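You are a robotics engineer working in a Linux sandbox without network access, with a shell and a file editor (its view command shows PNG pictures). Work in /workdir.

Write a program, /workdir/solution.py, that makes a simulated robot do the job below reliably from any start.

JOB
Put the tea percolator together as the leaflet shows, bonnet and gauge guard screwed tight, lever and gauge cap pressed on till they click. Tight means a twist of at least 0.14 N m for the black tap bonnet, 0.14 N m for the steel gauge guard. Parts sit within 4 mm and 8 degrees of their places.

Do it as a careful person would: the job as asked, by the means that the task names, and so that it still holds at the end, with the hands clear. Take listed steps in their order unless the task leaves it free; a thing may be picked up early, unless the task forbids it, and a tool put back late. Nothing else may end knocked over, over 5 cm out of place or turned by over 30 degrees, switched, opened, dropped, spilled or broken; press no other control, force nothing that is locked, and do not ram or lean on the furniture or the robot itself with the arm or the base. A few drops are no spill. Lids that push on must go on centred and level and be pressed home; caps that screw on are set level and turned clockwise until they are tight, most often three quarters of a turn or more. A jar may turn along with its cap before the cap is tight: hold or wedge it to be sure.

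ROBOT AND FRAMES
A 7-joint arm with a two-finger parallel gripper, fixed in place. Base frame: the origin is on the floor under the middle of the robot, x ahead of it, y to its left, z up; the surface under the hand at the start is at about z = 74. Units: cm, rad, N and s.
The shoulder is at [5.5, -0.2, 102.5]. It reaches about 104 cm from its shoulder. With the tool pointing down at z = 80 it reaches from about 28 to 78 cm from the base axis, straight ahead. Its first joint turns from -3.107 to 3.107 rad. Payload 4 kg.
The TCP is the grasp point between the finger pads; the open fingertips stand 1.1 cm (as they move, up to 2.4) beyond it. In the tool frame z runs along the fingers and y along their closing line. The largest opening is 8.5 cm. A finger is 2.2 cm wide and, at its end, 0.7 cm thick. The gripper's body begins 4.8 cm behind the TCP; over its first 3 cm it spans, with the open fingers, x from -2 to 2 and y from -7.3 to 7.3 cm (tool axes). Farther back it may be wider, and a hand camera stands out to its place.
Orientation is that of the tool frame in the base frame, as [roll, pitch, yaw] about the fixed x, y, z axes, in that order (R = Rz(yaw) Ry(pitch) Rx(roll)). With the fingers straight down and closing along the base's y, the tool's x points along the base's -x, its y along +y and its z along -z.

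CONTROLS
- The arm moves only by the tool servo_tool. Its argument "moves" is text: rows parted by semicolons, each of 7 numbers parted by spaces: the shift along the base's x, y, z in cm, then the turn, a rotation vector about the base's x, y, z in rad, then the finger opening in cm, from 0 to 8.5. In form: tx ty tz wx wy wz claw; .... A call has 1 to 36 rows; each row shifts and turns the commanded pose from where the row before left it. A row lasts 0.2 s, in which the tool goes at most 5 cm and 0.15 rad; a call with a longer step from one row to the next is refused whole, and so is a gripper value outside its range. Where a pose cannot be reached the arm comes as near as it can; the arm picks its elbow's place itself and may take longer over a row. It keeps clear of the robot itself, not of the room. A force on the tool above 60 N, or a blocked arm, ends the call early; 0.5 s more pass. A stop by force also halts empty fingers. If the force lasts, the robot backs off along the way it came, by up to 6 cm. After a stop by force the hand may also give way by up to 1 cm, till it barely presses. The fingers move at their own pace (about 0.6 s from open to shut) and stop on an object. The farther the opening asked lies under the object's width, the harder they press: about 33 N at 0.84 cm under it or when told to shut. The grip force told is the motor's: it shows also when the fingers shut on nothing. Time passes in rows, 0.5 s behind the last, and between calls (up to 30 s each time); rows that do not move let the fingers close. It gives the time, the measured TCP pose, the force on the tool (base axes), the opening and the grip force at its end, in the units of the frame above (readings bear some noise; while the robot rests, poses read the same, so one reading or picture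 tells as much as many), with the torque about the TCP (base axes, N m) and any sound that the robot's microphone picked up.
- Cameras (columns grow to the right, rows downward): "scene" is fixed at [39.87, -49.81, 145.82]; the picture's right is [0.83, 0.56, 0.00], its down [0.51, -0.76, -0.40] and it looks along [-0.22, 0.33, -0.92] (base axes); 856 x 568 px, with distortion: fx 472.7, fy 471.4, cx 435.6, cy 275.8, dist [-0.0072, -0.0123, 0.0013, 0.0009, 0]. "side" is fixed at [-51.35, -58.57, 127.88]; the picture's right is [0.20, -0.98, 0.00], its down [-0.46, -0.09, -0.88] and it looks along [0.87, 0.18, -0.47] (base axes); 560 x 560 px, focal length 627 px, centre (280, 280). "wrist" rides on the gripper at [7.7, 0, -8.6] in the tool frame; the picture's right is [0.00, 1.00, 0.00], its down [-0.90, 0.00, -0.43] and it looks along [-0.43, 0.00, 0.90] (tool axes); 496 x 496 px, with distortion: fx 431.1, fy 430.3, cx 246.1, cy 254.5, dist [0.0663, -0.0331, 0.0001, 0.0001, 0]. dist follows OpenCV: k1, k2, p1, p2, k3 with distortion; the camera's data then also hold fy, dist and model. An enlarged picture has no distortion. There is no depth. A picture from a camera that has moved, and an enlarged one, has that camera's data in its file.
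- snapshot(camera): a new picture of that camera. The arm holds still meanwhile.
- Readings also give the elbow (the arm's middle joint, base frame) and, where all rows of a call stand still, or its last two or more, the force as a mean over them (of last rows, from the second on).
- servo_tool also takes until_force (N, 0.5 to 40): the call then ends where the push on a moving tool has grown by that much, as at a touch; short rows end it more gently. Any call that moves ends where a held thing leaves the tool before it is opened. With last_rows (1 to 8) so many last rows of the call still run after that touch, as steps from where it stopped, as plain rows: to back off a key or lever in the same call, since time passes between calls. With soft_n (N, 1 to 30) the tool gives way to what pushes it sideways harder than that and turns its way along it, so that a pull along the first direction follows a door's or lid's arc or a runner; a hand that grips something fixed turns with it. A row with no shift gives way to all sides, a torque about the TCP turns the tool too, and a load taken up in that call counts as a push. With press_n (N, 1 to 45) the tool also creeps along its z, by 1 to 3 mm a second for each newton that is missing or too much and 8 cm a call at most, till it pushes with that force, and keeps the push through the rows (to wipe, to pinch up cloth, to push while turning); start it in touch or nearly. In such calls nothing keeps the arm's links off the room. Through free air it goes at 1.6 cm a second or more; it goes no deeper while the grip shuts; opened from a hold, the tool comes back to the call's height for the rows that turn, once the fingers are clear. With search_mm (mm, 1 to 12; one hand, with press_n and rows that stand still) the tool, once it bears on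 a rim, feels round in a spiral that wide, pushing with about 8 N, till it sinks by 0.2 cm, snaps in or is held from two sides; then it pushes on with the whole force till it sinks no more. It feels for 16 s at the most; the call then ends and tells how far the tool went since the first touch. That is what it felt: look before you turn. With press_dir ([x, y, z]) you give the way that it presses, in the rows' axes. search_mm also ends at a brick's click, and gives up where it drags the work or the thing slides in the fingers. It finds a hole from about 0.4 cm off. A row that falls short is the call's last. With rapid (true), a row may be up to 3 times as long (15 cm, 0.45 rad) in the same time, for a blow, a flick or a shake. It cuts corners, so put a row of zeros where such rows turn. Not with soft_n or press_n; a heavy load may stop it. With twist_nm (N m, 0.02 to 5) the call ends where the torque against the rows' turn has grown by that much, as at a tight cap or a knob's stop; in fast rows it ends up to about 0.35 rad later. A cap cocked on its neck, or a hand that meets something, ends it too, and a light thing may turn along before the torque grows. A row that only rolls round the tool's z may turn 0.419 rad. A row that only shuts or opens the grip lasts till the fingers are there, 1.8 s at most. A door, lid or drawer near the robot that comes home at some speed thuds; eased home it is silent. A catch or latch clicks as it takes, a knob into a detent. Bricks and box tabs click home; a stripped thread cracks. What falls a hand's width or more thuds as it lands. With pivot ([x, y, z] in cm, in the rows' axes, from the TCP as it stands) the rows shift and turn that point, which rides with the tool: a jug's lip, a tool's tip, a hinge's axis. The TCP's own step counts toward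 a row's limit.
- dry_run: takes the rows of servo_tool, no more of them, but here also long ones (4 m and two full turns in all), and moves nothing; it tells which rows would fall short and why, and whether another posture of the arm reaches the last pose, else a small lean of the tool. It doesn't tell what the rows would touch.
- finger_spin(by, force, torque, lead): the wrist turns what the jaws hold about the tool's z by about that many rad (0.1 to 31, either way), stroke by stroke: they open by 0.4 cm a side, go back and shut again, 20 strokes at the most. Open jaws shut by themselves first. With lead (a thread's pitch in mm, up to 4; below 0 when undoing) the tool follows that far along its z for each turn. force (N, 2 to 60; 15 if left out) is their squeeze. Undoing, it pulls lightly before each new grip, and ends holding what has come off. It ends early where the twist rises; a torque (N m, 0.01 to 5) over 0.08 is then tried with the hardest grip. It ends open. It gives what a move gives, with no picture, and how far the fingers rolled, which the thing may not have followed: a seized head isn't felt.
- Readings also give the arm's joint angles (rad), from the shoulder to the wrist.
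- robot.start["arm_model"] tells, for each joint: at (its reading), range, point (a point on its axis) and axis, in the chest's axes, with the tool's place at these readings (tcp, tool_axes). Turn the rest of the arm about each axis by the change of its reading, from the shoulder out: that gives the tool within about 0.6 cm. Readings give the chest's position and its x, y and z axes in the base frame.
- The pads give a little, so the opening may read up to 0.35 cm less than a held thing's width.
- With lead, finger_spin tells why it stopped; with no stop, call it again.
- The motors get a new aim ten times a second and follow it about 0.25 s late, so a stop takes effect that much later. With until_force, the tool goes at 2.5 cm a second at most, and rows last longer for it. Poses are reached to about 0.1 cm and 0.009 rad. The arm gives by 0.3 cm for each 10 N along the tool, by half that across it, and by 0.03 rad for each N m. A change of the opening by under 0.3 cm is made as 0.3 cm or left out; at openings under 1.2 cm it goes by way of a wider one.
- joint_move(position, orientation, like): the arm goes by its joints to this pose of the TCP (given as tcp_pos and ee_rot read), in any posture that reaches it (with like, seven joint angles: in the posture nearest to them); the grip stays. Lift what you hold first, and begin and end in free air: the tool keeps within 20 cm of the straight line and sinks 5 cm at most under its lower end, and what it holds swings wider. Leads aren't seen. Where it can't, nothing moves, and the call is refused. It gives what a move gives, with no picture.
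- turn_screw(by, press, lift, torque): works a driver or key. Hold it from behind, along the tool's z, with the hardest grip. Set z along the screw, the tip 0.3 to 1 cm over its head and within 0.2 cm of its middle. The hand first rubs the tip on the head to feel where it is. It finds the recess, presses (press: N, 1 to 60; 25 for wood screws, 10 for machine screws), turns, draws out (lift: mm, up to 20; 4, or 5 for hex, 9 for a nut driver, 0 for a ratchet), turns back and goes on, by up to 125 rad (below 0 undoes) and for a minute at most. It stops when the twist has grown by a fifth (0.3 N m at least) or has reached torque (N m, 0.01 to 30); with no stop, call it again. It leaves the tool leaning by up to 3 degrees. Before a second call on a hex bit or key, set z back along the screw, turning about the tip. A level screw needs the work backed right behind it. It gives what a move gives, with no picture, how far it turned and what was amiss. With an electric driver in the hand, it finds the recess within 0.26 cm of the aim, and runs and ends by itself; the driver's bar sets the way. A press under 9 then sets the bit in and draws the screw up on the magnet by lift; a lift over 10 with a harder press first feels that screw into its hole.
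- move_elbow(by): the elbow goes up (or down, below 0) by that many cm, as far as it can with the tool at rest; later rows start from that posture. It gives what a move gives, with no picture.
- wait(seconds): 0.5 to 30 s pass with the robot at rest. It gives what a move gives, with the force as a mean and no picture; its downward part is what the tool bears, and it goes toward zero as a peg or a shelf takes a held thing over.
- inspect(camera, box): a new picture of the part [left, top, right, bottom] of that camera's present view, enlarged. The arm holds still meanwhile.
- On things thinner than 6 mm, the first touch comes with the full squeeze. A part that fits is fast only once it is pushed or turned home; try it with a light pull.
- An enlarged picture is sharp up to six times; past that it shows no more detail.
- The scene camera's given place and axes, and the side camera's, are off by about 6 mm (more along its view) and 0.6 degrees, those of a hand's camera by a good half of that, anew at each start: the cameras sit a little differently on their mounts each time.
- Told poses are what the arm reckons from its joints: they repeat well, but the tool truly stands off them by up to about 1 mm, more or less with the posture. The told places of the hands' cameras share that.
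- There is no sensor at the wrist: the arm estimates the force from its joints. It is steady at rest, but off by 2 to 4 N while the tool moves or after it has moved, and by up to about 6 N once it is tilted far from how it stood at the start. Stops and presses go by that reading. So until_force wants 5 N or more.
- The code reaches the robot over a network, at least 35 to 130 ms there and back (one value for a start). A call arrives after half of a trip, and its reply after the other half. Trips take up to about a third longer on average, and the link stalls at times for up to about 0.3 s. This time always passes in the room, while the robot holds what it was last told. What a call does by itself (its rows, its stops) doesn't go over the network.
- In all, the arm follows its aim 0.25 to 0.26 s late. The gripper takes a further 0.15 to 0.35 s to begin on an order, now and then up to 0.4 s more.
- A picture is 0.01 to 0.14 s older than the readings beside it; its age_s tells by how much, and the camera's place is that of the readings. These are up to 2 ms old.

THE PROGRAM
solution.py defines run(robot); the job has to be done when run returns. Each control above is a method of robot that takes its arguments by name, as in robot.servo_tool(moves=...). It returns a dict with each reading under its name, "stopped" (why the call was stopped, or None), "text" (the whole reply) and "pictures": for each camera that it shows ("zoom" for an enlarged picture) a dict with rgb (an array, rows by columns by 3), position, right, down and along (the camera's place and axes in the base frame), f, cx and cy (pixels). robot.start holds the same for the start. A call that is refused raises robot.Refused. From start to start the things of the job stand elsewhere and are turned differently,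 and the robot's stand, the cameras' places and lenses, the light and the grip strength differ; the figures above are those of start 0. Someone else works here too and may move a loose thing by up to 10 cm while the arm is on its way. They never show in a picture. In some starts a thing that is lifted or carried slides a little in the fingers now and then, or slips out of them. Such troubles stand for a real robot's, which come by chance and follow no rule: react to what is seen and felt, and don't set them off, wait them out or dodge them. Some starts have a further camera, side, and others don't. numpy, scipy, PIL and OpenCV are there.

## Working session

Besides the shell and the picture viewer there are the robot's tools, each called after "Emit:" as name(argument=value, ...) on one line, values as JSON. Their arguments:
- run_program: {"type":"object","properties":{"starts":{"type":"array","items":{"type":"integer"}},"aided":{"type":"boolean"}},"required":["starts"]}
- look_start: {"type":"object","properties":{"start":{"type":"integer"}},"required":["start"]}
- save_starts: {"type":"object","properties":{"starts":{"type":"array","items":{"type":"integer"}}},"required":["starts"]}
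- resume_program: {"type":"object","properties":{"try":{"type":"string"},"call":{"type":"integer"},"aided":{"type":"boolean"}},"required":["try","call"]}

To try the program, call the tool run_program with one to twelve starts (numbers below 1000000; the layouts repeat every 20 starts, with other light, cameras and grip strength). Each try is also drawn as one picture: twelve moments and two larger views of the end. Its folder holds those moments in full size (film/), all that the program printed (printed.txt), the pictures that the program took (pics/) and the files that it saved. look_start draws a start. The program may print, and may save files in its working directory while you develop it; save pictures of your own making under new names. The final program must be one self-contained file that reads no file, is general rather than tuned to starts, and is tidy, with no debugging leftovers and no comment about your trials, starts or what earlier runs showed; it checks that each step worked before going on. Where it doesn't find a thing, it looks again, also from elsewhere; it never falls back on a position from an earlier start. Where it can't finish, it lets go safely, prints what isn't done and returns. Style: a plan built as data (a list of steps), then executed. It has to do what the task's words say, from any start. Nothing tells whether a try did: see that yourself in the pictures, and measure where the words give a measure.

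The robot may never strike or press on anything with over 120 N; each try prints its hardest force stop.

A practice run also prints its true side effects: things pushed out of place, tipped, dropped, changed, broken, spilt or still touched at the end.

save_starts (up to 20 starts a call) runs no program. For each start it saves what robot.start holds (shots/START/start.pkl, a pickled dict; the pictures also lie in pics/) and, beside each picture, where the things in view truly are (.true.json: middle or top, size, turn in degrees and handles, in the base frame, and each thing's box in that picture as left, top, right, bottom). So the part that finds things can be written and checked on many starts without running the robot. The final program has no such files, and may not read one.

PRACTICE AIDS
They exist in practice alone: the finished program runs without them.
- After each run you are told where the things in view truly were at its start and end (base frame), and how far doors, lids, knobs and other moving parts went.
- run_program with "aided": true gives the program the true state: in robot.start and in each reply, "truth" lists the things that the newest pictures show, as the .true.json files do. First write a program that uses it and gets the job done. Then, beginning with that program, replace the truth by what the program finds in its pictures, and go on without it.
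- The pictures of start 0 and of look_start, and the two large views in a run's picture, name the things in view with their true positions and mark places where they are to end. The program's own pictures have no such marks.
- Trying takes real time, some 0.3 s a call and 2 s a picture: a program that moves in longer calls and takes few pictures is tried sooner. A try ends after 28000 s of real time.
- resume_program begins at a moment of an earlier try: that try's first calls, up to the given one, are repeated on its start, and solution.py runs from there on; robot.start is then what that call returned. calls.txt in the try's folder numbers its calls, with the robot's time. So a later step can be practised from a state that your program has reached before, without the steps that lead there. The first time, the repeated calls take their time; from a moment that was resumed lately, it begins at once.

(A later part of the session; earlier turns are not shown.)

Emit:
run_program(starts=[238,85,84,205,223,106], aided=true)

```text
start 238: the program ran to its end; ended at 460 s after 265 calls; force stops 0; side effects: none; picture: runs/052_start238/film.png
truly, at the start (base frame, cm): tea percolator middle [39.5, -11.0, 85.2], turned -90.0 degrees; white valve cup middle [54.4, -28.2, 75.9], turned -88.0 degrees; brass plunger middle [29.5, -30.2, 77.2], turned -88.0 degrees; orange gauge seal middle [54.9, -48.5, 75.2], turned -88.0 degrees; clear gauge tube middle [29.7, -36.2, 78.7], turned -88.0 degrees; steel riser stem middle [30.5, -47.2, 80.8], turned -88.0 degrees; steel tea basket middle [53.0, 26.4, 76.4], turned -91.0 degrees; steel basket cover middle [52.8, 12.4, 75.7], turned -91.0 degrees; percolator lid middle [35.4, 19.7, 76.8], turned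 -91.0 degrees; grey drip pan middle [44.1, -33.1, 75.4], turned -88.0 degrees; black tap bonnet middle [54.2, -35.7, 75.8], turned -88.0 degrees; red tap lever middle [54.7, -42.2, 77.5], turned -88.0 degrees; steel gauge guard middle [38.0, -42.4, 78.9], turned -88.0 degrees; blue gauge cap middle [38.3, -49.1, 75.9], turned -88.0 degrees; teal parts tray middle [42.3, -38.7, 75.1], turned -88.0 degrees
truly, at the end (base frame, cm): tea percolator middle [39.4, -11.0, 85.2], turned -90.0 degrees; white valve cup middle [28.4, -11.0, 85.7], turned -75.0 degrees; brass plunger middle [28.5, -11.0, 87.8], turned -73.0 degrees; orange gauge seal middle [34.6, -10.9, 86.0], turned -57.0 degrees; clear gauge tube middle [29.7, -36.2, 78.7], turned -88.0 degrees; steel riser stem middle [30.5, -47.2, 80.8], turned -88.0 degrees; steel tea basket middle [53.0, 26.4, 76.4], turned -91.0 degrees; steel basket cover middle [52.8, 12.4, 75.7], turned -91.0 degrees; percolator lid middle [35.4, 19.7, 76.8], turned -91.0 degrees; grey drip pan middle [44.1, -33.1, 75.4], turned -88.0 degrees; black tap bonnet middle [28.5, -11.0, 86.6], turned -87.0 degrees; red tap lever middle [54.7, -42.2, 77.5], turned -88.0 degrees; steel gauge guard middle [34.6, -11.0, 89.3], turned -73.0 degrees; blue gauge cap middle [38.2, -49.1, 75.9], turned -88.0 degrees; teal parts tray middle [42.3, -38.7, 75.1], turned -88.0 degrees; teal parts tray middle [42.4, 19.6, 74.7], turned -91.0 degrees
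OFFSET bonnet [-0.14 -0.02  0.  ]
OFFSET guard [0.08 0.09 0.  ]
real 435 calls 265 q3 2.76 jumps 0 drip pan [-15.7  22.1  -0.4] tilt 0 yaw 2.0 age 0; lever [-26.3  31.2 -13.6] tilt 0 yaw 2.0 age 0; tube [  4.8  25.2 -12

start 85: the program ran to its end; ended at 486 s after 274 calls; force stops 0; side effects: none; picture: runs/052_start85/film.png
truly, at the start (base frame, cm): tea percolator middle [39.5, -1.0, 85.2], turned -90.0 degrees; white valve cup middle [54.9, -18.9, 75.9], turned -90.0 degrees; brass plunger middle [29.9, -19.8, 77.2], turned -90.0 degrees; orange gauge seal middle [54.5, -39.2, 75.2], turned -90.0 degrees; clear gauge tube middle [29.9, -25.8, 78.7], turned -90.0 degrees; steel riser stem middle [30.2, -36.8, 80.8], turned -90.0 degrees; steel tea basket middle [53.0, 33.9, 76.4], turned -90.0 degrees; steel basket cover middle [53.8, 21.4, 75.7], turned -143.0 degrees; percolator lid middle [35.5, 26.9, 76.8], turned -90.0 degrees; grey drip pan middle [44.4, -23.3, 75.4], turned -90.0 degrees; black tap bonnet middle [54.4, -26.4, 75.8], turned -90.0 degrees; red tap lever middle [54.6, -32.9, 77.5], turned -90.0 degrees; steel gauge guard middle [37.9, -32.3, 78.9], turned -90.0 degrees; blue gauge cap middle [37.8, -39.0, 75.9], turned -90.0 degrees; teal parts tray middle [42.4, -28.8, 75.1], turned -90.0 degrees
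truly, at the end (base frame, cm): tea percolator middle [39.4, -1.0, 85.2], turned -90.0 degrees; white valve cup middle [28.5, -0.9, 85.7], turned -74.0 degrees; brass plunger middle [28.5, -0.9, 87.8], turned -59.0 degrees; orange gauge seal middle [34.6, -1.0, 86.0], turned -45.0 degrees; clear gauge tube middle [29.9, -25.8, 78.7], turned -90.0 degrees; steel riser stem middle [30.2, -36.8, 80.8], turned -90.0 degrees; steel tea basket middle [53.0, 33.9, 76.4], turned -90.0 degrees; steel basket cover middle [53.8, 21.4, 75.7], turned -143.0 degrees; percolator lid middle [35.5, 26.9, 76.8], turned -90.0 degrees; grey drip pan middle [44.4, -23.3, 75.4], turned -90.0 degrees; black tap bonnet middle [28.5, -1.0, 86.6], turned -90.0 degrees; red tap lever middle [54.6, -32.9, 77.5], turned -90.0 degrees; steel gauge guard middle [34.6, -1.0, 89.3], turned -45.0 degrees; blue gauge cap middle [37.9, -39.0, 75.9], turned -90.0 degrees; teal parts tray middle [42.4, -28.8, 75.1], turned -90.0 degrees; teal parts tray middle [42.5, 26.9, 74.7], turned -90.0 degrees
OFFSET bonnet [ 0.2  -0.03  0.  ]
SLID guard [0.04 0.   0.33] [ 0.15 -0.    0.32] 0 # 216
OFFSET guard [ 0.04 -0.14  0.  ]
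real 475 calls 274 q3 2.53 jumps 0 drip pan [-16.   22.3  -0.4] tilt 0 yaw 0.0 age 0; lever [-26.2  31.9 -13.6] tilt 0 yaw 0.0 age 0; tube [  4.6  24.8 -12

start 84: the program ran to its end; ended at 469 s after 270 calls; force stops 0; side effects: none; picture: runs/052_start84/film.png
truly, at the start (base frame, cm): tea percolator middle [34.4, -42.7, 85.2], turned -133.0 degrees; white valve cup middle [32.2, -66.1, 75.9], turned -135.0 degrees; brass plunger middle [13.8, -49.1, 77.2], turned -135.0 degrees; orange gauge seal middle [17.6, -80.2, 75.2], turned -135.0 degrees; clear gauge tube middle [9.6, -53.4, 78.7], turned -135.0 degrees; steel riser stem middle [2.0, -61.4, 80.8], turned -135.0 degrees; steel tea basket middle [70.7, -22.4, 76.4], turned 85.0 degrees; steel basket cover middle [61.9, -35.5, 75.7], turned -129.0 degrees; percolator lid middle [52.7, -19.0, 76.8], turned -129.0 degrees; grey drip pan middle [21.6, -61.9, 75.4], turned -135.0 degrees; black tap bonnet middle [26.5, -71.1, 75.8], turned -135.0 degrees; red tap lever middle [22.1, -75.8, 77.5], turned -135.0 degrees; steel gauge guard middle [10.6, -63.6, 78.9], turned -135.0 degrees; blue gauge cap middle [5.9, -68.4, 75.9], turned -135.0 degrees; teal parts tray middle [58.2, -23.4, 74.7], turned -129.0 degrees
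truly, at the end (base frame, cm): tea percolator middle [34.3, -42.6, 85.2], turned -134.0 degrees; white valve cup middle [26.4, -35.1, 85.7], turned -135.0 degrees; brass plunger middle [26.4, -35.1, 87.8], turned -120.0 degrees; orange gauge seal middle [30.9, -39.3, 86.0], turned -163.0 degrees; clear gauge tube middle [9.6, -53.4, 78.7], turned -135.0 degrees; steel riser stem middle [2.0, -61.4, 80.8], turned -135.0 degrees; steel tea basket middle [70.7, -22.4, 76.4], turned 85.0 degrees; steel basket cover middle [61.9, -35.5, 75.7], turned -129.0 degrees; percolator lid middle [52.7, -19.0, 76.8], turned -129.0 degrees; grey drip pan middle [21.6, -61.9, 75.4], turned -135.0 degrees; black tap bonnet middle [26.4, -35.0, 86.6], turned -105.0 degrees; red tap lever middle [22.1, -75.8, 77.5], turned -135.0 degrees; steel gauge guard middle [30.8, -39.3, 89.3], turned -119.0 degrees; blue gauge cap middle [5.9, -68.4, 75.9], turned -135.0 degrees; teal parts tray middle [16.3, -64.3, 75.1], turned -135.0 degrees; teal parts tray middle [58.2, -23.4, 74.7], turned -129.0 degrees
OFFSET bonnet [0.03 0.21 0.  ]
SLID bonnet [ 0.02 -0.   -0.11] [ 0.09 -0.01 -0.14] 0 # 119
OFFSET guard [-0.03 -0.19  0.  ]
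real 463 calls 270 q3 1.57 jumps 0 drip pan [-15.27  22.71  -0.4 ] tilt 0 yaw -1.0 age 0; lever [-25.29  32.36 -13.6 ] tilt 0 yaw -1.0 age 0; tube [  5.37

start 205: the program ran to its end; ended at 473 s after 263 calls; force stops 0; side effects: none; picture: runs/052_start205/film.png
truly, at the start (base frame, cm): tea percolator middle [39.5, -1.0, 85.2], turned -90.0 degrees; white valve cup middle [54.9, -18.9, 75.9], turned -90.0 degrees; brass plunger middle [29.9, -19.8, 77.2], turned -90.0 degrees; orange gauge seal middle [54.5, -39.2, 75.2], turned -90.0 degrees; clear gauge tube middle [29.9, -25.8, 78.7], turned -90.0 degrees; steel riser stem middle [30.2, -36.8, 80.8], turned -90.0 degrees; steel tea basket middle [53.0, 33.9, 76.4], turned -90.0 degrees; steel basket cover middle [53.8, 21.4, 75.7], turned -143.0 degrees; percolator lid middle [35.5, 26.9, 76.8], turned -90.0 degrees; grey drip pan middle [44.4, -23.3, 75.4], turned -90.0 degrees; black tap bonnet middle [54.4, -26.4, 75.8], turned -90.0 degrees; red tap lever middle [54.6, -32.9, 77.5], turned -90.0 degrees; steel gauge guard middle [37.9, -32.3, 78.9], turned -90.0 degrees; blue gauge cap middle [37.8, -39.0, 75.9], turned -90.0 degrees; teal parts tray middle [42.5, 26.9, 74.7], turned -90.0 degrees
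truly, at the end (base frame, cm): tea percolator middle [39.3, -0.9, 85.2], turned -91.0 degrees; white valve cup middle [28.4, -0.7, 85.7], turned -76.0 degrees; brass plunger middle [28.4, -0.6, 87.8], turned -63.0 degrees; orange gauge seal middle [34.5, -0.8, 86.0], turned -46.0 degrees; clear gauge tube middle [29.9, -25.8, 78.7], turned -90.0 degrees; steel riser stem middle [30.2, -36.8, 80.8], turned -90.0 degrees; steel tea basket middle [53.0, 33.9, 76.4], turned -90.0 degrees; percolator lid middle [35.5, 26.9, 76.8], turned -90.0 degrees; grey drip pan middle [44.4, -23.3, 75.4], turned -90.0 degrees; black tap bonnet middle [28.4, -0.7, 86.6], turned -90.0 degrees; red tap lever middle [54.6, -32.9, 77.5], turned -90.0 degrees; steel gauge guard middle [34.5, -0.8, 89.3], turned -45.0 degrees; blue gauge cap middle [37.8, -39.0, 75.9], turned -90.0 degrees; teal parts tray middle [42.4, -28.8, 75.1], turned -90.0 degrees; teal parts tray middle [42.5, 26.9, 74.7], turned -90.0 degrees
OFFSET bonnet [-0.21 -0.01  0.  ]
OFFSET guard [-0.12 -0.04  0.  ]
real 464 calls 263 q3 2.09 jumps 1 drip pan [-16.49  22.31  -0.4 ] tilt 0 yaw 1.0 age 0; lever [-26.86  31.73 -13.6 ] tilt 0 yaw 1.0 age 0; tube [  4.06  2

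start 223: the program ran to its end; ended at 468 s after 273 calls; force stops 0; side effects: none; picture: runs/052_start223/film.png
truly, at the start (base frame, cm): tea percolator middle [30.7, -39.2, 85.2], turned -135.0 degrees; white valve cup middle [28.6, -62.6, 75.9], turned -135.0 degrees; brass plunger middle [10.3, -45.6, 77.2], turned -135.0 degrees; orange gauge seal middle [14.1, -76.7, 75.2], turned -135.0 degrees; clear gauge tube middle [6.0, -49.9, 78.7], turned -135.0 degrees; steel riser stem middle [-1.6, -57.8, 80.8], turned -135.0 degrees; steel tea basket middle [67.5, -23.5, 76.4], turned -124.0 degrees; steel basket cover middle [54.0, -36.2, 75.7], turned 25.0 degrees; percolator lid middle [47.4, -16.3, 76.8], turned -135.0 degrees; grey drip pan middle [18.0, -58.3, 75.4], turned -135.0 degrees; black tap bonnet middle [23.0, -67.5, 75.8], turned -135.0 degrees; red tap lever middle [18.5, -72.3, 77.5], turned -135.0 degrees; steel gauge guard middle [7.1, -60.1, 78.9], turned -135.0 degrees; blue gauge cap middle [2.3, -64.8, 75.9], turned -135.0 degrees
truly, at the end (base frame, cm): tea percolator middle [30.7, -39.1, 85.2], turned -135.0 degrees; white valve cup middle [22.9, -31.4, 85.7], turned -135.0 degrees; brass plunger middle [22.9, -31.4, 87.8], turned -121.0 degrees; orange gauge seal middle [27.2, -35.8, 86.0], turned -75.0 degrees; clear gauge tube middle [6.0, -49.9, 78.7], turned -135.0 degrees; steel riser stem middle [-1.6, -57.8, 80.8], turned -135.0 degrees; steel tea basket middle [67.5, -23.5, 76.4], turned -124.0 degrees; steel basket cover middle [54.0, -36.2, 75.7], turned 25.0 degrees; percolator lid middle [47.4, -16.3, 76.8], turned -135.0 degrees; grey drip pan middle [18.0, -58.3, 75.4], turned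 -135.0 degrees; black tap bonnet middle [22.9, -31.4, 86.6], turned -119.0 degrees; red tap lever middle [18.5, -72.3, 77.5], turned -135.0 degrees; steel gauge guard middle [27.2, -35.7, 89.3], turned -104.0 degrees; blue gauge cap middle [2.3, -64.8, 75.9], turned -135.0 degrees; teal parts tray middle [12.7, -60.8, 75.1], turned -135.0 degrees; teal parts tray middle [52.3, -21.2, 74.7], turned -135.0 degrees
OFFSET bonnet [-0.11  0.15  0.  ]
SLID guard [-0.01  0.    0.44] [0.03 0.07 0.36] 1 # 213
OFFSET guard [-0.05 -0.21  0.  ]
real 443 calls 273 q3 1.72 jumps 0 drip pan [-15.6   22.56  -0.4 ] tilt 0 yaw 0.0 age 0; lever [-25.85  32.1  -13.6 ] tilt 0 yaw 0.0 age 0; tube [  4.93  2

start 106: the program ran to its end; ended at 475 s after 266 calls; force stops 0; side effects: none; picture: runs/052_start106/film.png
truly, at the start (base frame, cm): tea percolator middle [39.5, -1.0, 85.2], turned -90.0 degrees; white valve cup middle [54.5, -19.0, 75.9], turned -90.0 degrees; brass plunger middle [29.5, -20.0, 77.2], turned -90.0 degrees; orange gauge seal middle [54.2, -39.3, 75.2], turned -90.0 degrees; clear gauge tube middle [29.5, -26.0, 78.7], turned -90.0 degrees; steel riser stem middle [29.8, -37.0, 80.8], turned -90.0 degrees; steel tea basket middle [52.8, 33.4, 76.4], turned -90.0 degrees; steel basket cover middle [54.1, 21.1, 75.7], turned -150.0 degrees; percolator lid middle [35.3, 26.2, 76.8], turned -90.0 degrees; grey drip pan middle [44.0, -23.5, 75.4], turned -90.0 degrees; black tap bonnet middle [54.0, -26.5, 75.8], turned -90.0 degrees; red tap lever middle [54.2, -33.0, 77.5], turned -90.0 degrees; steel gauge guard middle [37.5, -32.5, 78.9], turned -90.0 degrees; blue gauge cap middle [37.5, -39.2, 75.9], turned -90.0 degrees; teal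 parts tray middle [42.3, 26.3, 74.7], turned -90.0 degrees
truly, at the end (base frame, cm): tea percolator middle [39.3, -0.9, 85.2], turned -90.0 degrees; white valve cup middle [28.4, -0.8, 85.7], turned -71.0 degrees; brass plunger middle [28.4, -0.7, 87.8], turned -62.0 degrees; orange gauge seal middle [34.5, -0.8, 86.0], turned -45.0 degrees; clear gauge tube middle [29.5, -26.0, 78.7], turned -90.0 degrees; steel riser stem middle [29.8, -37.0, 80.8], turned -90.0 degrees; steel tea basket middle [52.8, 33.4, 76.4], turned -90.0 degrees; steel basket cover middle [54.1, 21.1, 75.7], turned -150.0 degrees; percolator lid middle [35.3, 26.2, 76.8], turned -90.0 degrees; grey drip pan middle [44.0, -23.5, 75.4], turned -90.0 degrees; black tap bonnet middle [28.4, -0.8, 86.6], turned -89.0 degrees; red tap lever middle [54.2, -33.0, 77.5], turned -90.0 degrees; steel gauge guard middle [34.5, -0.9, 89.3], turned -44.0 degrees; blue gauge cap middle [37.5, -39.2, 75.9], turned -90.0 degrees; teal parts tray middle [42.0, -29.0, 75.1], turned -90.0 degrees; teal parts tray middle [42.3, 26.3, 74.7], turned -90.0 degrees
OFFSET bonnet [-0.16  0.02  0.  ]
OFFSET guard [-0.06 -0.13  0.  ]
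real 473 calls 266 q3 2.10 jumps 1 drip pan [-15.7  22.6  -0.4] tilt 0 yaw 0.0 age 0; lever [-25.9  32.1 -13.6] tilt 0 yaw 0.0 age 0; tube [  4.9  25.1 -12
```

```bash
cd /workdir; ./build.sh f_job.py; wc -l solution.py src/*.py; cat build.sh final.sh; ls
```

```text
  1805 solution.py
    82 src/a_base.py
   234 src/b_shapes.py
    90 src/c2_search.py
   273 src/c_vision.py
   200 src/d_arm.py
    39 src/e_common.py
    24 src/e_cup.py
    53 src/e_data.py
    28 src/e_drop.py
    47 src/e_exp1.py
     8 src/e_exp2.py
    13 src/e_exp3.py
    22 src/e_exp4.py
    14 src/e_exp5.py
    22 src/e_exp6.py
    28 src/e_exp7.py
     9 src/e_hang.py
    28 src/e_hook.py
    13 src/e_pan.py
    12 src/e_views.py
   852 src/f_job.py
    74 src/z_log.py
  3970 total
#!/bin/bash
cd /workdir/src; cat a_base.py z_log.py b_shapes.py c_vision.py c2_search.py d_arm.py "$@" > ../solution.py; python3 -m py_compile ../solution.py
#!/bin/bash
cd /workdir/src; cat a_base.py b_shapes.py c_vision.py c2_search.py d_arm.py f_job.py | grep -v '#DEV$' | python3 -c "
import sys,re
s=sys.stdin.read().rstrip()+'\n'
s=re.sub(r'\n{4,}','\n\n\n',s)
s=re.sub(r'(?<!\n)\n\n(?=(class |def |@dataclass))','\n\n\n',s)
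print(s,end='')" > ${1:-../solution.py}; python3 -m py_compile ${1:-../solution.py}
__pycache__
build.sh
dev
final.sh
pics
runs
shots
solution.py
src
start0
```

```bash
cd /workdir; cat src/f_job.py
```

```text
@dataclass
class Step:
    """One step of the leaflet. Heights are those of the part's foot over the table."""
    part: str
    socket: str             # the socket of the body that it goes into, if any
    guide: str              # the fitted part that it goes into or onto, if any
    mouth: float            # the height at which it meets its place
    seat: float             # the height at which it is home
    grip: float             # how far over its foot the fingertips are
    width: float            # its width there
    squeeze: float = .9     # how much narrower than that the fingers are told to shut
    finish: str = 'set'     # 'set', 'screw' or 'click'
    push: float = 0.        # the force with which it is pressed home
    collar: float = 0.      # for a part too slim to be tightened by its top: the height of its collar
    play: float = .35       # how far from its seat it may be seen once it is let go
    sideways: bool = False  # whether it comes in from the side, under the tap


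PLAN = [
    Step('drip pan', 'tap', '', 1.2, .8, .85, 5.6, play=.28, sideways=True),
    Step('valve cup', 'tap', '', 12.2, 10.2, 2.2, 1.94, .8),
    Step('plunger', '', 'valve cup', 13.2, 11, 3.2, .8, .6),
    Step('bonnet', 'tap', 'plunger', 14.4, 11.2, .6, 4, finish='screw'),
    Step('lever', '', 'plunger', 16.6, 14, 3.2, .98, finish='click', push=24),
    Step('seal', 'gauge', '', 11.85, 11.2, .85, 1.2, .55),
    Step('guard', 'gauge', '', 12.8, 10.8, 8, 2.06, finish='screw', collar=2.2),
    Step('tube', '', 'guard', 19.8, 12.8, 7.3, 1.2, .55),
    Step('cap', '', 'guard', 21.4, 18.9, .3, 2.8, finish='click', push=16),
    Step('stem', 'well', '', 8.9, 8, 10.8, 1),
    Step('basket', '', 'stem', 20.8, 15.5, 2, 1.8),
    Step('cover', '', 'stem', 20.8, 18.9, .9, 2.16),
    Step('lid', '', 'body', 22.5, 21.7, 3, 3.15, push=8),
]
# The flat ring round each socket: its place along the pipe, its radii and its height.
SOCKETS = {'tap': (TAP, 1.19, 1.595, 12.2), 'gauge': (GAUGE, .775, 1., 11.85), 'well': (POT, 2.89, 3.3, 8.9)}
TABLE, TRAY = 74., .4
THREAD, TURNS, STROKE = .6, 3, 5.4      # a thread's depth and turns; how far the wrist turns at a time
TIGHT, HALT = .14, .4                   # N m: the twist that is asked for, and the one at which a turn is ended
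SWIVEL = 2.7                            # the first joint's angle past which it may soon meet its stop
ATTEMPTS = 10
DOWN = [0, 0, -1]


@dataclass
class Grip:
    """A way to hold a part: the tool's pose in the part's frame, the width held, and how awkward it is."""
    p: np.ndarray
    R: np.ndarray
    width: float
    cost: float = 0.

    @property
    def opening(self):
        return min(self.width + 1.6, 8.5)

    def on(self, thing):
        return thing.p + thing.R @ self.p, thing.R @ self.R


@dataclass
class Twists:
    """The arm's readings of the twist on a part. They are noisy, and have an offset that the idle ones tell."""
    idle: list
    taken: list = field(default_factory=list)

    def note(self, reply):
        self.taken.append(HALT if reply['stopped'] else min(reply['moment'][2] - np.median(self.idle), HALT))

    def tight(self):
        """Whether the last readings show more than the twist that is asked for, beyond their noise."""
        return any(np.mean(self.taken[-n:]) > TIGHT + .26 / np.sqrt(n) for n in (4, 12, 24) if n <= len(self.taken))


def grips(step):
    """The ways to hold an upright part. The pan is held near an end, with the hand leaning clear of the tap."""
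    tip, ways = fingertip(step.width), []
    if step.sideways:
        for end, out, lean in product((1, -1), (3.6, 4., 4.4), np.radians([10, 14, 18, 24, 30])):
            p = 0, end * (out + tip * np.sin(lean)), step.grip + tip * np.cos(lean) + 1.1 * np.sin(lean)
            ways.append(Grip(np.array(p), tool(-end * np.pi / 2, -lean), step.width))
        return ways
    turns = range(0, 360, 15) if SHAPES[step.part].round else (90, 270)
    for azimuth, lean in product(np.radians(turns), np.radians([0, 10, -10, 17, -17, 24, -24, 32, -32])):
        R = tool(azimuth, lean)
        p = (step.grip + .7 * abs(np.sin(lean))) * UP - R @ (.4 * np.sign(lean), 0, tip)
        ways.append(Grip(p, R, step.width, 1.2 * abs(lean)))
    return ways


def leaning_grips(thing, side, angle, cost):
    """The ways, the best first, to hold a fallen part so that it can be turned by `angle`, rising from `side`."""
    shape, skin, ways = thing.shape, thing.skin(), []
    ends, heights = (np.eye(3), raising(side, angle)), np.arange(.05, shape.height, .1)
    spine, radii = thing.p + np.outer(heights, thing.R[:, 2]), shape.radius_at(heights)
    shares = (.33, .42, .5, .58, .67) if angle else (0,)
    for share, flip, along, past in product(shares, (0, 1), np.linspace(0, shape.height, 11), (-.4, -.25, -.1, .3, .8)):
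        R = tool(side + flip * np.pi, (1 - 2 * flip) * share * angle)
        tips = thing.p + along * thing.R[:, 2] + past * R[:, 2]
        x, _, z = ((spine - tips) @ R).T
        covered = radii[(np.abs(x) < 1.1) & (z < 0) & (z > -3.4)]
        width = 2 * covered.max(initial=0)
        contact = .1 * np.sum(covered > max(width / 2 - .17, 0))
        if contact < .65 or width > 7:
            continue
        p = tips - fingertip(width) * R[:, 2]
        gaps = np.array([Q[2] @ p - (skin @ Q[2]).min() - hand_depths(Q @ R, width) for Q in ends])
        if gaps.min() > .12 and gaps[:, 12:].min() > 2.2 and room(skin, p, R, width + 1.6) > .35:
            worth = .5 * min(contact, 1.8) + .5 * min(gaps.min(), .6) - .8 * share
            ways.append(Grip(thing.local(p), thing.R.T @ R, width, cost - worth))
    return sorted(ways, key=lambda grip: grip.cost)


def raising(side, angle):
    """The turn that raises what points to `side`."""
    return turn(turn(side * UP) @ (0, -angle, 0))


def turnings(thing):
    """How a fallen part can be turned: the side that rises, the angle, and the cost of what is left undone.

    From its top it is turned onto its side. A stubby one that is turned most of the way settles by itself.
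    One that is hemmed in is first taken out as it lies.
    """
    shape, side = thing.shape, heading(thing.R[:, 2])
    if thing.tilt > 2.1:
        sides = [side] if thing.tilt < 3 else np.radians(range(0, 360, 30))
        return [(side, angle, cost) for side in sides for angle, cost in ((thing.tilt - np.pi / 2, 0), (0, 5))]
    full = [(side, thing.tilt), (side + np.pi, np.pi - thing.tilt)] if shape.reversible else [(side, thing.tilt)]
    shorts = [(0, 0), (.35, 2.5)] if shape.height < 3.5 * shape.radius else [(0, 0)]
    return [(side, angle - short, cost) for side, angle in full for short, cost in shorts] + [(side, 0, 5)]


def at_rest(thing):
    """A part's measured pose, set plumb where it nearly is, and onto the tray or the table where it is near them."""
    if thing.shape.reversible and thing.tilt > 2.1:
        thing = thing.moved(spin=np.pi * thing.R[:, 0])
    plumb = np.pi * round(thing.tilt / np.pi)
    if abs(thing.tilt - plumb) * thing.shape.reach < .25:
        thing = thing.tipped_to(plumb)
    height = thing.bottom - TABLE
    return thing.moved((TRAY * (height > TRAY / 2) - height) * UP) if height < 1.6 * TRAY else thing


def unstopped(reply):
    if reply['stopped']:
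        raise Trouble('it has slipped out' if 'left the tool' in reply['stopped'] else 'the arm is stopped on its way')


class Job:
    def __init__(self, robot):
        self.robot, self.arm = robot, Arm(robot)
        self.loose, self.fitted = {}, {}    # the things whose pose is known
        self.traces = {}                    # for each part the poses to try first if it is lost
        self.views = []                     # places on the table, each with how it was viewed and how it looked
        self.fallen = set()                 # the parts that have left the fingers and may lie in any way
        self.lost = set()                   # the parts for which a search was in vain
        self.bumps = []                     # points at which the fingers met something
        self.bench = []                     # free places on the tray
        self.held = self.grip = self.origin = None
        self.wary = False                   # whether the hand feels its way down

    @property
    def body(self):
        return self.fitted['body']

    # Getting about

    def things(self, but=None):
        return [thing for name, thing in {**self.loose, **self.fitted}.items() if name != but]

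    def obstacles(self, near, but=None):
        points = np.vstack([thing.skin() for thing in self.things(but)] + self.bumps)
        return points[np.linalg.norm((points - near)[:, :2], axis=1) < 16 + .8 * (points[:, 2] - TABLE)]

    def cruise(self):
        """The TCP's height at which the hand and what it holds pass over everything."""
        top = max([TABLE + RIM] + [thing.p[2] + thing.shape.height for thing in self.things()])
        return top + 3.5 + max(2.4, np.linalg.norm(self.held.p) if self.held else 0)

    def go(self, p, R=None, **options):
        unstopped(self.arm.move(p, R, **options))

    def unwind(self, p, R):
        """Brings a shoulder that has swivelled round back to its usual posture, high over p. Gives whether it could."""
        arm, height = self.arm, self.cruise() + 8
        LOG.say('JUMP', p, arm.p, arm.q)  #DEV
        self.go(arm.within_reach(np.r_[arm.p[:2], height], arm.R))
        return arm.jump(arm.within_reach(np.r_[p[:2], height], R), R)

    def travel_over(self, p, R, opening=None):
        """Goes up, and round the base to a place over p."""
        arm, height = self.arm, self.cruise()
        if arm.p[2] < height - .5:
            self.go(arm.within_reach(np.r_[arm.p[:2], height], arm.R))
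        arm.opening = arm.opening if opening is None else opening
        over = arm.within_reach(np.r_[p[:2], max(p[2], height)], R)
        unstopped(arm.swing(over, R))
        if not arm.at(over, R):
            if not self.unwind(p, R):
                raise Trouble('the arm cannot get there')
        elif abs(arm.q[0]) > SWIVEL:
            self.unwind(p, R)

    def descend(self, p, R):
        care = dict(step=1, until_force=18) if self.wary else {}
        if np.linalg.norm(self.arm.p - p) > .3:
            self.go(p, R, **care)
        if np.linalg.norm(self.arm.p - p) > .4:
            self.arm.rebase()
            self.go(p, R, **care)
        if not self.arm.at(p, R):
            raise Trouble('the arm does not get there')

    def travel(self, p, R, opening=None):
        self.travel_over(p, R, opening)
        self.descend(p, R)

    def look_down(self, point, height):
        p, R = self.arm.overhead(np.r_[point[:2], TABLE + height])
        self.travel(self.arm.within_reach(p, R), R, 8.5)

    def look_at(self, point, azimuth):
        """Goes close over a point, with the camera on the side `azimuth`."""
        points, R = self.obstacles(point), tool(azimuth)
        p = self.arm.within_reach(point + 9 * UP, R)
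        if np.linalg.norm(self.body.local(p)[:2]) < 7:
            p[2] = max(p[2], TABLE + RIM + 6)
        opening = 8.5 if room(points, p, R, 8.5) > 1.2 else 4
        while min(room(points, p + rise * UP, R, opening) for rise in (0, 3, 6)) < 1.2:
            p = p + .5 * UP
        self.travel(p, R, opening)

    # Finding the body and the places on it

    def find_body(self):
        rim = circle(7.6, RIM - .1, 240)
        scene = Shot(self.robot.snapshot(camera='scene')['pictures']['scene'])
        guesses = [self.body.p] if self.fitted else []
        guesses += [p for p, _, _ in Area([scene], (40, 0), 60, .2).candidates(rim, TABLE, 1)]
        for guess in guesses + [turn(azimuth * UP) @ (50, 0, 0) for azimuth in (0, -.7, .7, -1.4, 1.4)]:
            for _ in range(2):
                self.look_down(guess * (1 - 7 / np.hypot(*guess[:2])), 46)
                shot = self.arm.snapshot()
                (p, _, score), = Area([shot], shot.eye, 22, .08).candidates(rim, TABLE, 1)
                moved, guess = np.linalg.norm((p - guess)[:2]), p
                if moved < 4 or score < .5:
                    break
            poses = [Thing(BODY, p, turn(yaw * UP)) for yaw in np.radians(np.arange(0, 360, 1.5))]
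            shares = [shot.match(placed(BODY.edges, body.p, body.R), 2)[2].mean() for body in poses]
            body, share = find_near([shot], poses[np.argmax(shares)], .2, self.things('body'), spin=.03)
            LOG.say('body', score, max(shares), np.sort(shares)[-12], share, body.p, np.degrees(heading(body.R[:, 0])))  #DEV
            if score > .5 and share > .35:
                before = self.fitted.setdefault('body', body)
                for name, thing in self.fitted.items():
                    self.fitted[name] = Thing(thing.shape, body.p + body.R @ before.local(thing.p),
                                              body.R @ before.R.T @ thing.R)
                return
        raise Trouble('the body is not found')

    def check_body(self):
        """Makes sure that the body still stands there, if the held part is slim enough to see it past."""
        if self.held.shape.radius < 2.5:
            shot, others = self.arm.snapshot(), self.things('body') + [self.held_thing()]
            LOG.say('moved?', len(seen_edges(self.body, shot, others)), find_near([shot], self.body, .4, others)[1])  #DEV
            if len(seen_edges(self.body, shot, others)) > 80 and find_near([shot], self.body, .4, others)[1] < .38:
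                raise Trouble('the body is not seen where it was')

    def measure(self, step):
        """Looks at the step's place from two sides. Gives where the part is to enter and where it is to end."""
        arm, guide, outline, entries, ends = self.arm, self.fitted.get(step.guide), [], [], []
        if step.socket:
            along, inner, outer, height = SOCKETS[step.socket]
            ring = top = self.body.p + self.body.R @ (along, 0, height)
            outline += list(top + circle(outer, 0)[:, :3])
        if guide:
            top = guide.p + guide.shape.height * UP
            outline += [point for point in guide.skin() if point[2] > top[2] - 4]
        for side in (1, -1):
            self.look_at(top, heading(side * self.body.R[:, 1]))
            shot = arm.zoom(outline, .9)
            if step.socket:
                ends.append(find_ring([shot], ring, inner, outer, .7))
            if guide:
                found, share = find_near([shot], guide, .6, self.things(step.guide))
                LOG.say('guide', step.guide, found.p, found.p - guide.p, share)  #DEV
                if share < .3:
                    raise Trouble(f'the {step.guide} is not seen in its place')
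                entries.append(found.p)
        entries, ends = entries or ends, ends or entries
        LOG.say('bias', step.part, (ends[1] - ends[0]) / 2 @ arm.R, (entries[1] - entries[0]) / 2 @ arm.R, 'mean', np.mean(entries, 0), np.mean(ends, 0), 'true', LOG.site(self.body.local(ends[0])[0]))  #DEV
< truncated lines 292-537 >
...ose that puts the held part's foot at p, turned by R."""
        R = R @ self.held.R.T
        return p - R @ self.held.p, R

    def held_thing(self):
        return Thing(self.held.shape, self.arm.p + self.arm.R @ self.held.p, self.arm.R @ self.held.R)

    def level(self):
        """The height of the held part's foot over the table."""
        return self.held_thing().p[2] - TABLE

    def open_hand(self, margin=1.):
        self.arm.move(opening=max(self.arm.opening, self.grip.width + margin), rest=3)
        self.held = None

    def put_down(self, step, place):
        p, R = self.pose_for(place.p, place.R)
        self.travel(p + 4 * UP, R)
        self.check_grip(step)
        p, R = self.pose_for(place.p, place.R)
        self.arm.move(p - 1.5 * UP, R, step=.4, until_force=6)
        self.relax()
        self.open_hand(1.4)
        LOG.held = None  #DEV
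        self.traces[step.part] = [place]
        self.go(self.arm.p + 5 * UP, step=1.5)

    def stand_up(self, step):
        """Takes a fallen part, turns it toward its foot as far as the hand can, and sets it on the bench."""
        name, thing, ways = step.part, self.loose[step.part], []
        free = [p for p in self.bench if all(np.hypot(*(self.obstacles(p, name) - p).T[:2]) > thing.shape.radius + 1)]
        options = turnings(thing) if free else []
        for side, angle, cost in options:
            turned = [Thing(thing.shape, thing.p, turn(yaw * UP) @ raising(side, angle) @ thing.R)
                      for yaw in np.radians(range(0, 360, 20))]
            goals = [goal.moved(p - np.r_[goal.middle[:2], goal.bottom]) for goal in turned for p in free]
            ways += [(grip, goals) for grip in leaning_grips(thing, side, angle, cost)[:300 // len(options)]]
        if not ways:
            raise Stuck('it has fallen and cannot be stood up')
        grip, goal = self.choose(name, ways)
        p, R = grip.on(thing)
        self.travel(p + 6 * UP, R, grip.opening)
        self.grasp(step, thing, grip)
        self.put_down(step, goal)

    # Fitting a part

    def way_out(self, R):
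        """The way from under the tap toward the hand, for the held pan turned by R."""
        way = self.pose_for(np.zeros(3), R)[0] * (1, 1, 0)
        return 9 * way / np.linalg.norm(way)

    def feel(self, p, R):
        """Moves slowly, and no farther where something is in the way."""
        self.arm.move(p, R, step=1, rest=1, until_force=8)
        if np.linalg.norm(self.arm.p - p) > 1:
            raise Trouble('it meets something on its way')

    def carry(self, step, goal, entry):
        """Brings the held part to just over its place. The pan comes in from the side, under the tap."""
        p, aside = entry + (step.mouth + .4) * UP, self.way_out(goal.R) if step.sideways else 0
        if np.linalg.norm(self.held_thing().p - p) > 7:
            over, R = self.pose_for(p + aside + (6 if step.sideways else 3.5) * UP, goal.R)
            self.travel_over(over, R)
            self.check_body()
            self.descend(over, R)
            self.check_grip(step)
            if step.sideways:
                self.feel(*self.pose_for(p + aside, goal.R))
        self.feel(*self.pose_for(p, goal.R))

    def press(self, force):
        self.arm.move(rest=8, press_n=force, press_dir=DOWN)
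        self.relax()

    def relax(self):
        """Takes back the push that the arm still exerts."""
        self.arm.aim_p = self.arm.p - .03 * max(self.arm.force[2] - 1.5, 0) * UP
        self.arm.move(self.arm.p)

    def lower(self, step, goal, entry, end):
        """Lowers the part into its place. Where it stands on the edge it is lifted and tried a little aside."""
        arm, stop = self.arm, step.seat + THREAD * (step.finish == 'screw')
        gentle = step.squeeze < .9 and not step.guide
        depth = stop - (.1 if gentle else .7)
        for x, y in (0, 0), (.15, 0), (-.15, 0), (0, .15), (0, -.15), (.35, 0), (-.35, 0):
            aside = tool(heading(arm.R[:, 0])) @ (x, y, 0)
            start = entry + aside + (step.mouth + .4) * UP
            if x or y:
                self.lift(step.mouth + .4 - self.level())
            arm.settle(*self.pose_for(start, goal.R))
            touched = arm.move(arm.aim_p + end + aside + depth * UP - start, step=.3, until_force=6)['stopped']
            LOG.say('touch', step.part, self.held_thing().p - end, stop)  #DEV
            if self.level() > stop + .15 or not self.holding():
                self.check_grip(step, .1)
            if not (touched or gentle):
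                raise Trouble('its seat is not felt')
            if self.level() > stop + .15:
                self.press(11)
                LOG.say('NUDGED', step.part, self.held_thing().p - end, stop)  #DEV
            if self.level() < stop + (.9 if step.finish == 'click' else .22):
                return
        raise Trouble('it does not go in')

    def click(self, step):
        for force in step.push, 1.4 * step.push:
            self.press(force)
            LOG.say('pressed', step.part, self.held_thing().p - TABLE * UP, self.arm.heard)  #DEV
            if any('snap' in sound or 'click' in sound for sound in self.arm.heard):
                return
        raise Trouble('it does not click')

    def roll(self, angle, swing, drop=0., **options):
        """Turns the hand clockwise about the vertical while it sinks by `drop`. Gives the angle that it went."""
        arm, before, n = self.arm, heading(self.arm.R[:, 0]), int(np.ceil(abs(angle) / swing))
        arm.send([[0, 0, -drop / n, 0, 0, -angle / n, arm.opening]] * n, **options)
        return angle / 2 + wrap(before - heading(arm.R[:, 0]) - angle / 2)

    def regrip(self, step, tips, azimuth):
        """Lets go of a part on its thread and grips it again, upright, with the fingertips at `tips`."""
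        arm, p = self.arm, tips + fingertip(step.width) * UP
        arm.move(opening=step.width + .9, rest=3)
        if arm.R[2, 2] > -.998:
            arm.move(p + .3 * UP, tool(heading(arm.R[:, 0])))
        angle = arm.winding(p, arm.R) - wrap(azimuth - arm.outward(p))
        if abs(angle) > .02:
            self.roll(angle, .41)
        arm.move(p, tool(azimuth), step=2)
        arm.settle(p, tool(azimuth))
        arm.move(opening=0, rest=3)
        if arm.width < step.width / 2:
            raise Trouble('it has fallen off its thread')

    def screw(self, step, end):
        """Spins the part down its thread stroke by stroke, then turns it slowly until the twist stays high."""
        arm, full, turned, twists = self.arm, TURNS * 2 * np.pi, 0., Twists([self.arm.reply['moment'][2]])

        def tips(angle):
            return end + (step.seat + step.grip + THREAD * max(1 - angle / full, 0)) * UP

        square = arm.R[2, 2] < -.998 and arm.p[2] - fingertip(step.width) - tips(0)[2] < .2
        left = arm.winding(arm.p, arm.R) + STROKE / 2 if square else 0
        for _ in range(70):
            if left < .3:
                self.regrip(step, tips(turned), arm.outward(end) + STROKE / 2)
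                twists.idle.append(arm.reply['moment'][2])
                left = STROKE
            free = turned < full - 1.2
            angle = min(left, full - .9 - turned) if free else .3
            got = self.roll(angle, .3 if free else .05, (tips(turned) - tips(turned + angle))[2], twist_nm=HALT)
            turned, left = turned + got, 0 if free and got < .3 else left - got
            if not free:
                twists.note(arm.reply)
            elif not arm.reply['stopped']:
                twists.idle.append(arm.reply['moment'][2])
            LOG.say('stroke', got, twists.taken[-1] if twists.taken else np.median(twists.idle), turned / 2 / np.pi, arm.p[2] - tips(full)[2] - fingertip(step.width), arm.reply['gripper_force'])  #DEV
            if step.collar and (turned > full + 1 or twists.tight()):
                return self.tighten_by_collar(step, end, Twists(twists.idle))
            if turned > full - .5 and twists.tight():
                return
        raise Stuck('it jams on its thread' if turned < full - .5 else 'it does not get tight')

    def tighten_by_collar(self, step, end, twists):
        """Reaches down a slim part and presses on its collar while turning it."""
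        facing = heading(-self.body.R[:, 0]) + .45
        self.regrip(step, end + (step.seat + step.grip) * UP, facing)
        for _ in range(14):
            self.regrip(step, end + (step.seat + step.collar) * UP, facing)
            self.arm.move(rest=8, press_n=26)
            for _ in range(4):
                self.roll(.2, .05, twist_nm=HALT, press_n=26)
                twists.note(self.arm.reply)
            LOG.say('hard', np.round(twists.taken[-4:], 2).tolist(), self.arm.p - end)  #DEV
            self.relax()
            if twists.tight():
                return
        raise Stuck('it does not get tight')

    def release(self, step, goal):
        """Lets go of a part and makes sure that it sits in its place."""
        arm, name = self.arm, step.part
        self.open_hand()
        self.fitted[name], self.traces[name] = goal, [goal]
        if step.sideways:
            self.go(arm.aim_p + 1.5 * UP)
            self.go(arm.aim_p + np.r_[(arm.p - goal.p)[:2] * 1.8, 2])
        else:
            self.go(np.r_[arm.aim_p[:2], goal.p[2] + goal.shape.height + 6])
        across = arm.R[:, 0] @ self.body.R[:, 1]
        if step.sideways or (step.socket == 'gauge' and abs(across) < .9):
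            self.look_at(goal.p + goal.shape.height * UP, heading(np.copysign(1, across) * self.body.R[:, 1]))
        if step.sideways:
            found, share = self.examine(name, self.examine(name, goal, 6)[0], .5, .3)
        else:
            found, share = self.examine(name, goal, .5)
        LOG.held = None  #DEV
        LOG.say('released', name, np.linalg.norm(found.p - goal.p), share)  #DEV
        if step.finish == 'set' and (share < .25 or np.linalg.norm(found.p - goal.p) > step.play):
            del self.fitted[name]
            raise Trouble('it is not seen in its place')
        self.fitted[name] = found if share > .25 else goal

    def prepare(self, step):
        """Makes sure that the loose parts' places are known, and that the step's part stands on its foot."""
        for name in self.missing():
            if name == step.part or name not in self.lost:
                thing = self.search(name)
                if thing:
                    self.loose[name], self.traces[name] = thing, [thing]
                else:
                    self.lost.add(name)
        if step.part not in self.loose:
            raise Stuck('it is not found')
        if not self.bench:
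            pan = self.loose['drip pan']
            self.bench = [np.r_[(pan.p + y * pan.R[:, 1])[:2], TABLE + TRAY] for y in (-3, 0, 3)]
        if 'drip pan' in self.fitted and len(self.views) < 3:
            front = self.body.p + self.body.R @ (GAUGE + 1, 0, 0)
            self.views.append((front, np.pi / 2, self.view(front, np.pi / 2)))
        for _ in range(5):
            if self.loose[step.part].tilt < .6:
                return
            self.stand_up(step)
            found = self.scrutinise(step.part, self.traces[step.part][0], 3)
            if not found:
                raise Trouble('it has rolled away')
            self.loose[step.part] = found
        raise Stuck('it does not stay on its foot')

    def perform(self, step):
        self.prepare(step)
        entry, end = self.measure(step)
        thing = self.loose[step.part]
        if step.finish == 'set' and not step.push and np.linalg.norm(thing.p - end - step.seat * UP) < .8 * step.play:
            self.fitted[step.part] = self.loose.pop(step.part)
            return
        goal = self.take(step, end)
        self.carry(step, goal, entry)
        self.arm.heard.clear()
        self.lower(step, goal, entry, end)
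        if step.finish == 'screw':
            self.screw(step, end)
        elif step.finish == 'click':
            self.click(step)
        elif step.push:
            self.press(step.push)
        self.release(step, goal)

    def let_go(self, step, put_back):
        """Frees the hand after trouble: what it holds goes back to where it came from."""
        arm = self.arm
        arm.move(rest=3)
        try:
            if put_back and self.held and self.holding():
                self.lift(max(step.mouth + 1 - self.level(), .5))
                held = self.held_thing()
                if step.sideways and np.linalg.norm(self.body.local(held.p) - (TAP, 0, 0)) < 9:
                    self.feel(arm.p + self.way_out(held.R), arm.R)
                self.put_down(step, self.origin)
        except Trouble as why:
            print(f'{step.part}: {why}')
            if self.held and self.holding():
                arm.move(np.r_[arm.p[:2], TABLE], step=.5, until_force=6)
        if self.held:
            last = self.held_thing()
            self.fallen.add(step.part)
            if last.p[2] > TABLE + step.seat - 1 and abs(self.body.local(last.middle)[1]) < 2:
                self.traces[step.part].insert(0, Thing(last.shape, np.r_[last.p[:2], TABLE + step.seat], last.R))
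            print('DROPPED', step.part, np.round(self.arm.p, 1), self.arm.heard, '#', LOG.n)  #DEV
        LOG.held = None  #DEV
        if self.grip:
            self.open_hand(1.6)
        arm.move(arm.p + 4 * UP)

    def do(self, step):
        for attempt in range(ATTEMPTS):
            LOG.say('STEP', step.part, attempt, 'real', time.time() - LOG.t0)  #DEV
            try:
                if attempt and abs(self.arm.q[2]) > 1.2:
                    self.unwind(self.arm.p, self.arm.R)
                if attempt or not self.views:
                    self.find_body()
                if not self.views:
                    self.measure(step)
                    self.survey()
                return self.perform(step)
            except (Trouble, ValueError, cv2.error) as why:
                print(f'{step.part}: {why}; trying again')
                LOG.say('TROUBLE', why, '#', LOG.n)  #DEV
                self.wary = True
                self.let_go(step, True)
                if step.part in self.fitted:
                    return
        raise Stuck('it keeps going wrong')

    def run(self):
        for _ in range(4):
            if self.arm.calibrate():
                break
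            self.arm.move(self.arm.p + (5, 3, 1), turn(.4 * UP) @ self.arm.R)
        for number, step in enumerate(PLAN):
            try:
                self.do(step)
            except (Stuck, Trouble) as why:
                print(f'{step.part}: {why}. Not done:', ', '.join(rest.part for rest in PLAN[number:]))
                self.let_go(step, False)
                break
        self.arm.move(self.arm.within_reach(np.r_[self.arm.p[:2], self.cruise() + 4], self.arm.R))


def run(robot):
    robot = LOG.wrap(robot)  #DEV
    job = Job(robot)  #DEV
    job.run()  #DEV
    return LOG.final(job)  #DEV
    Job(robot).run()
```

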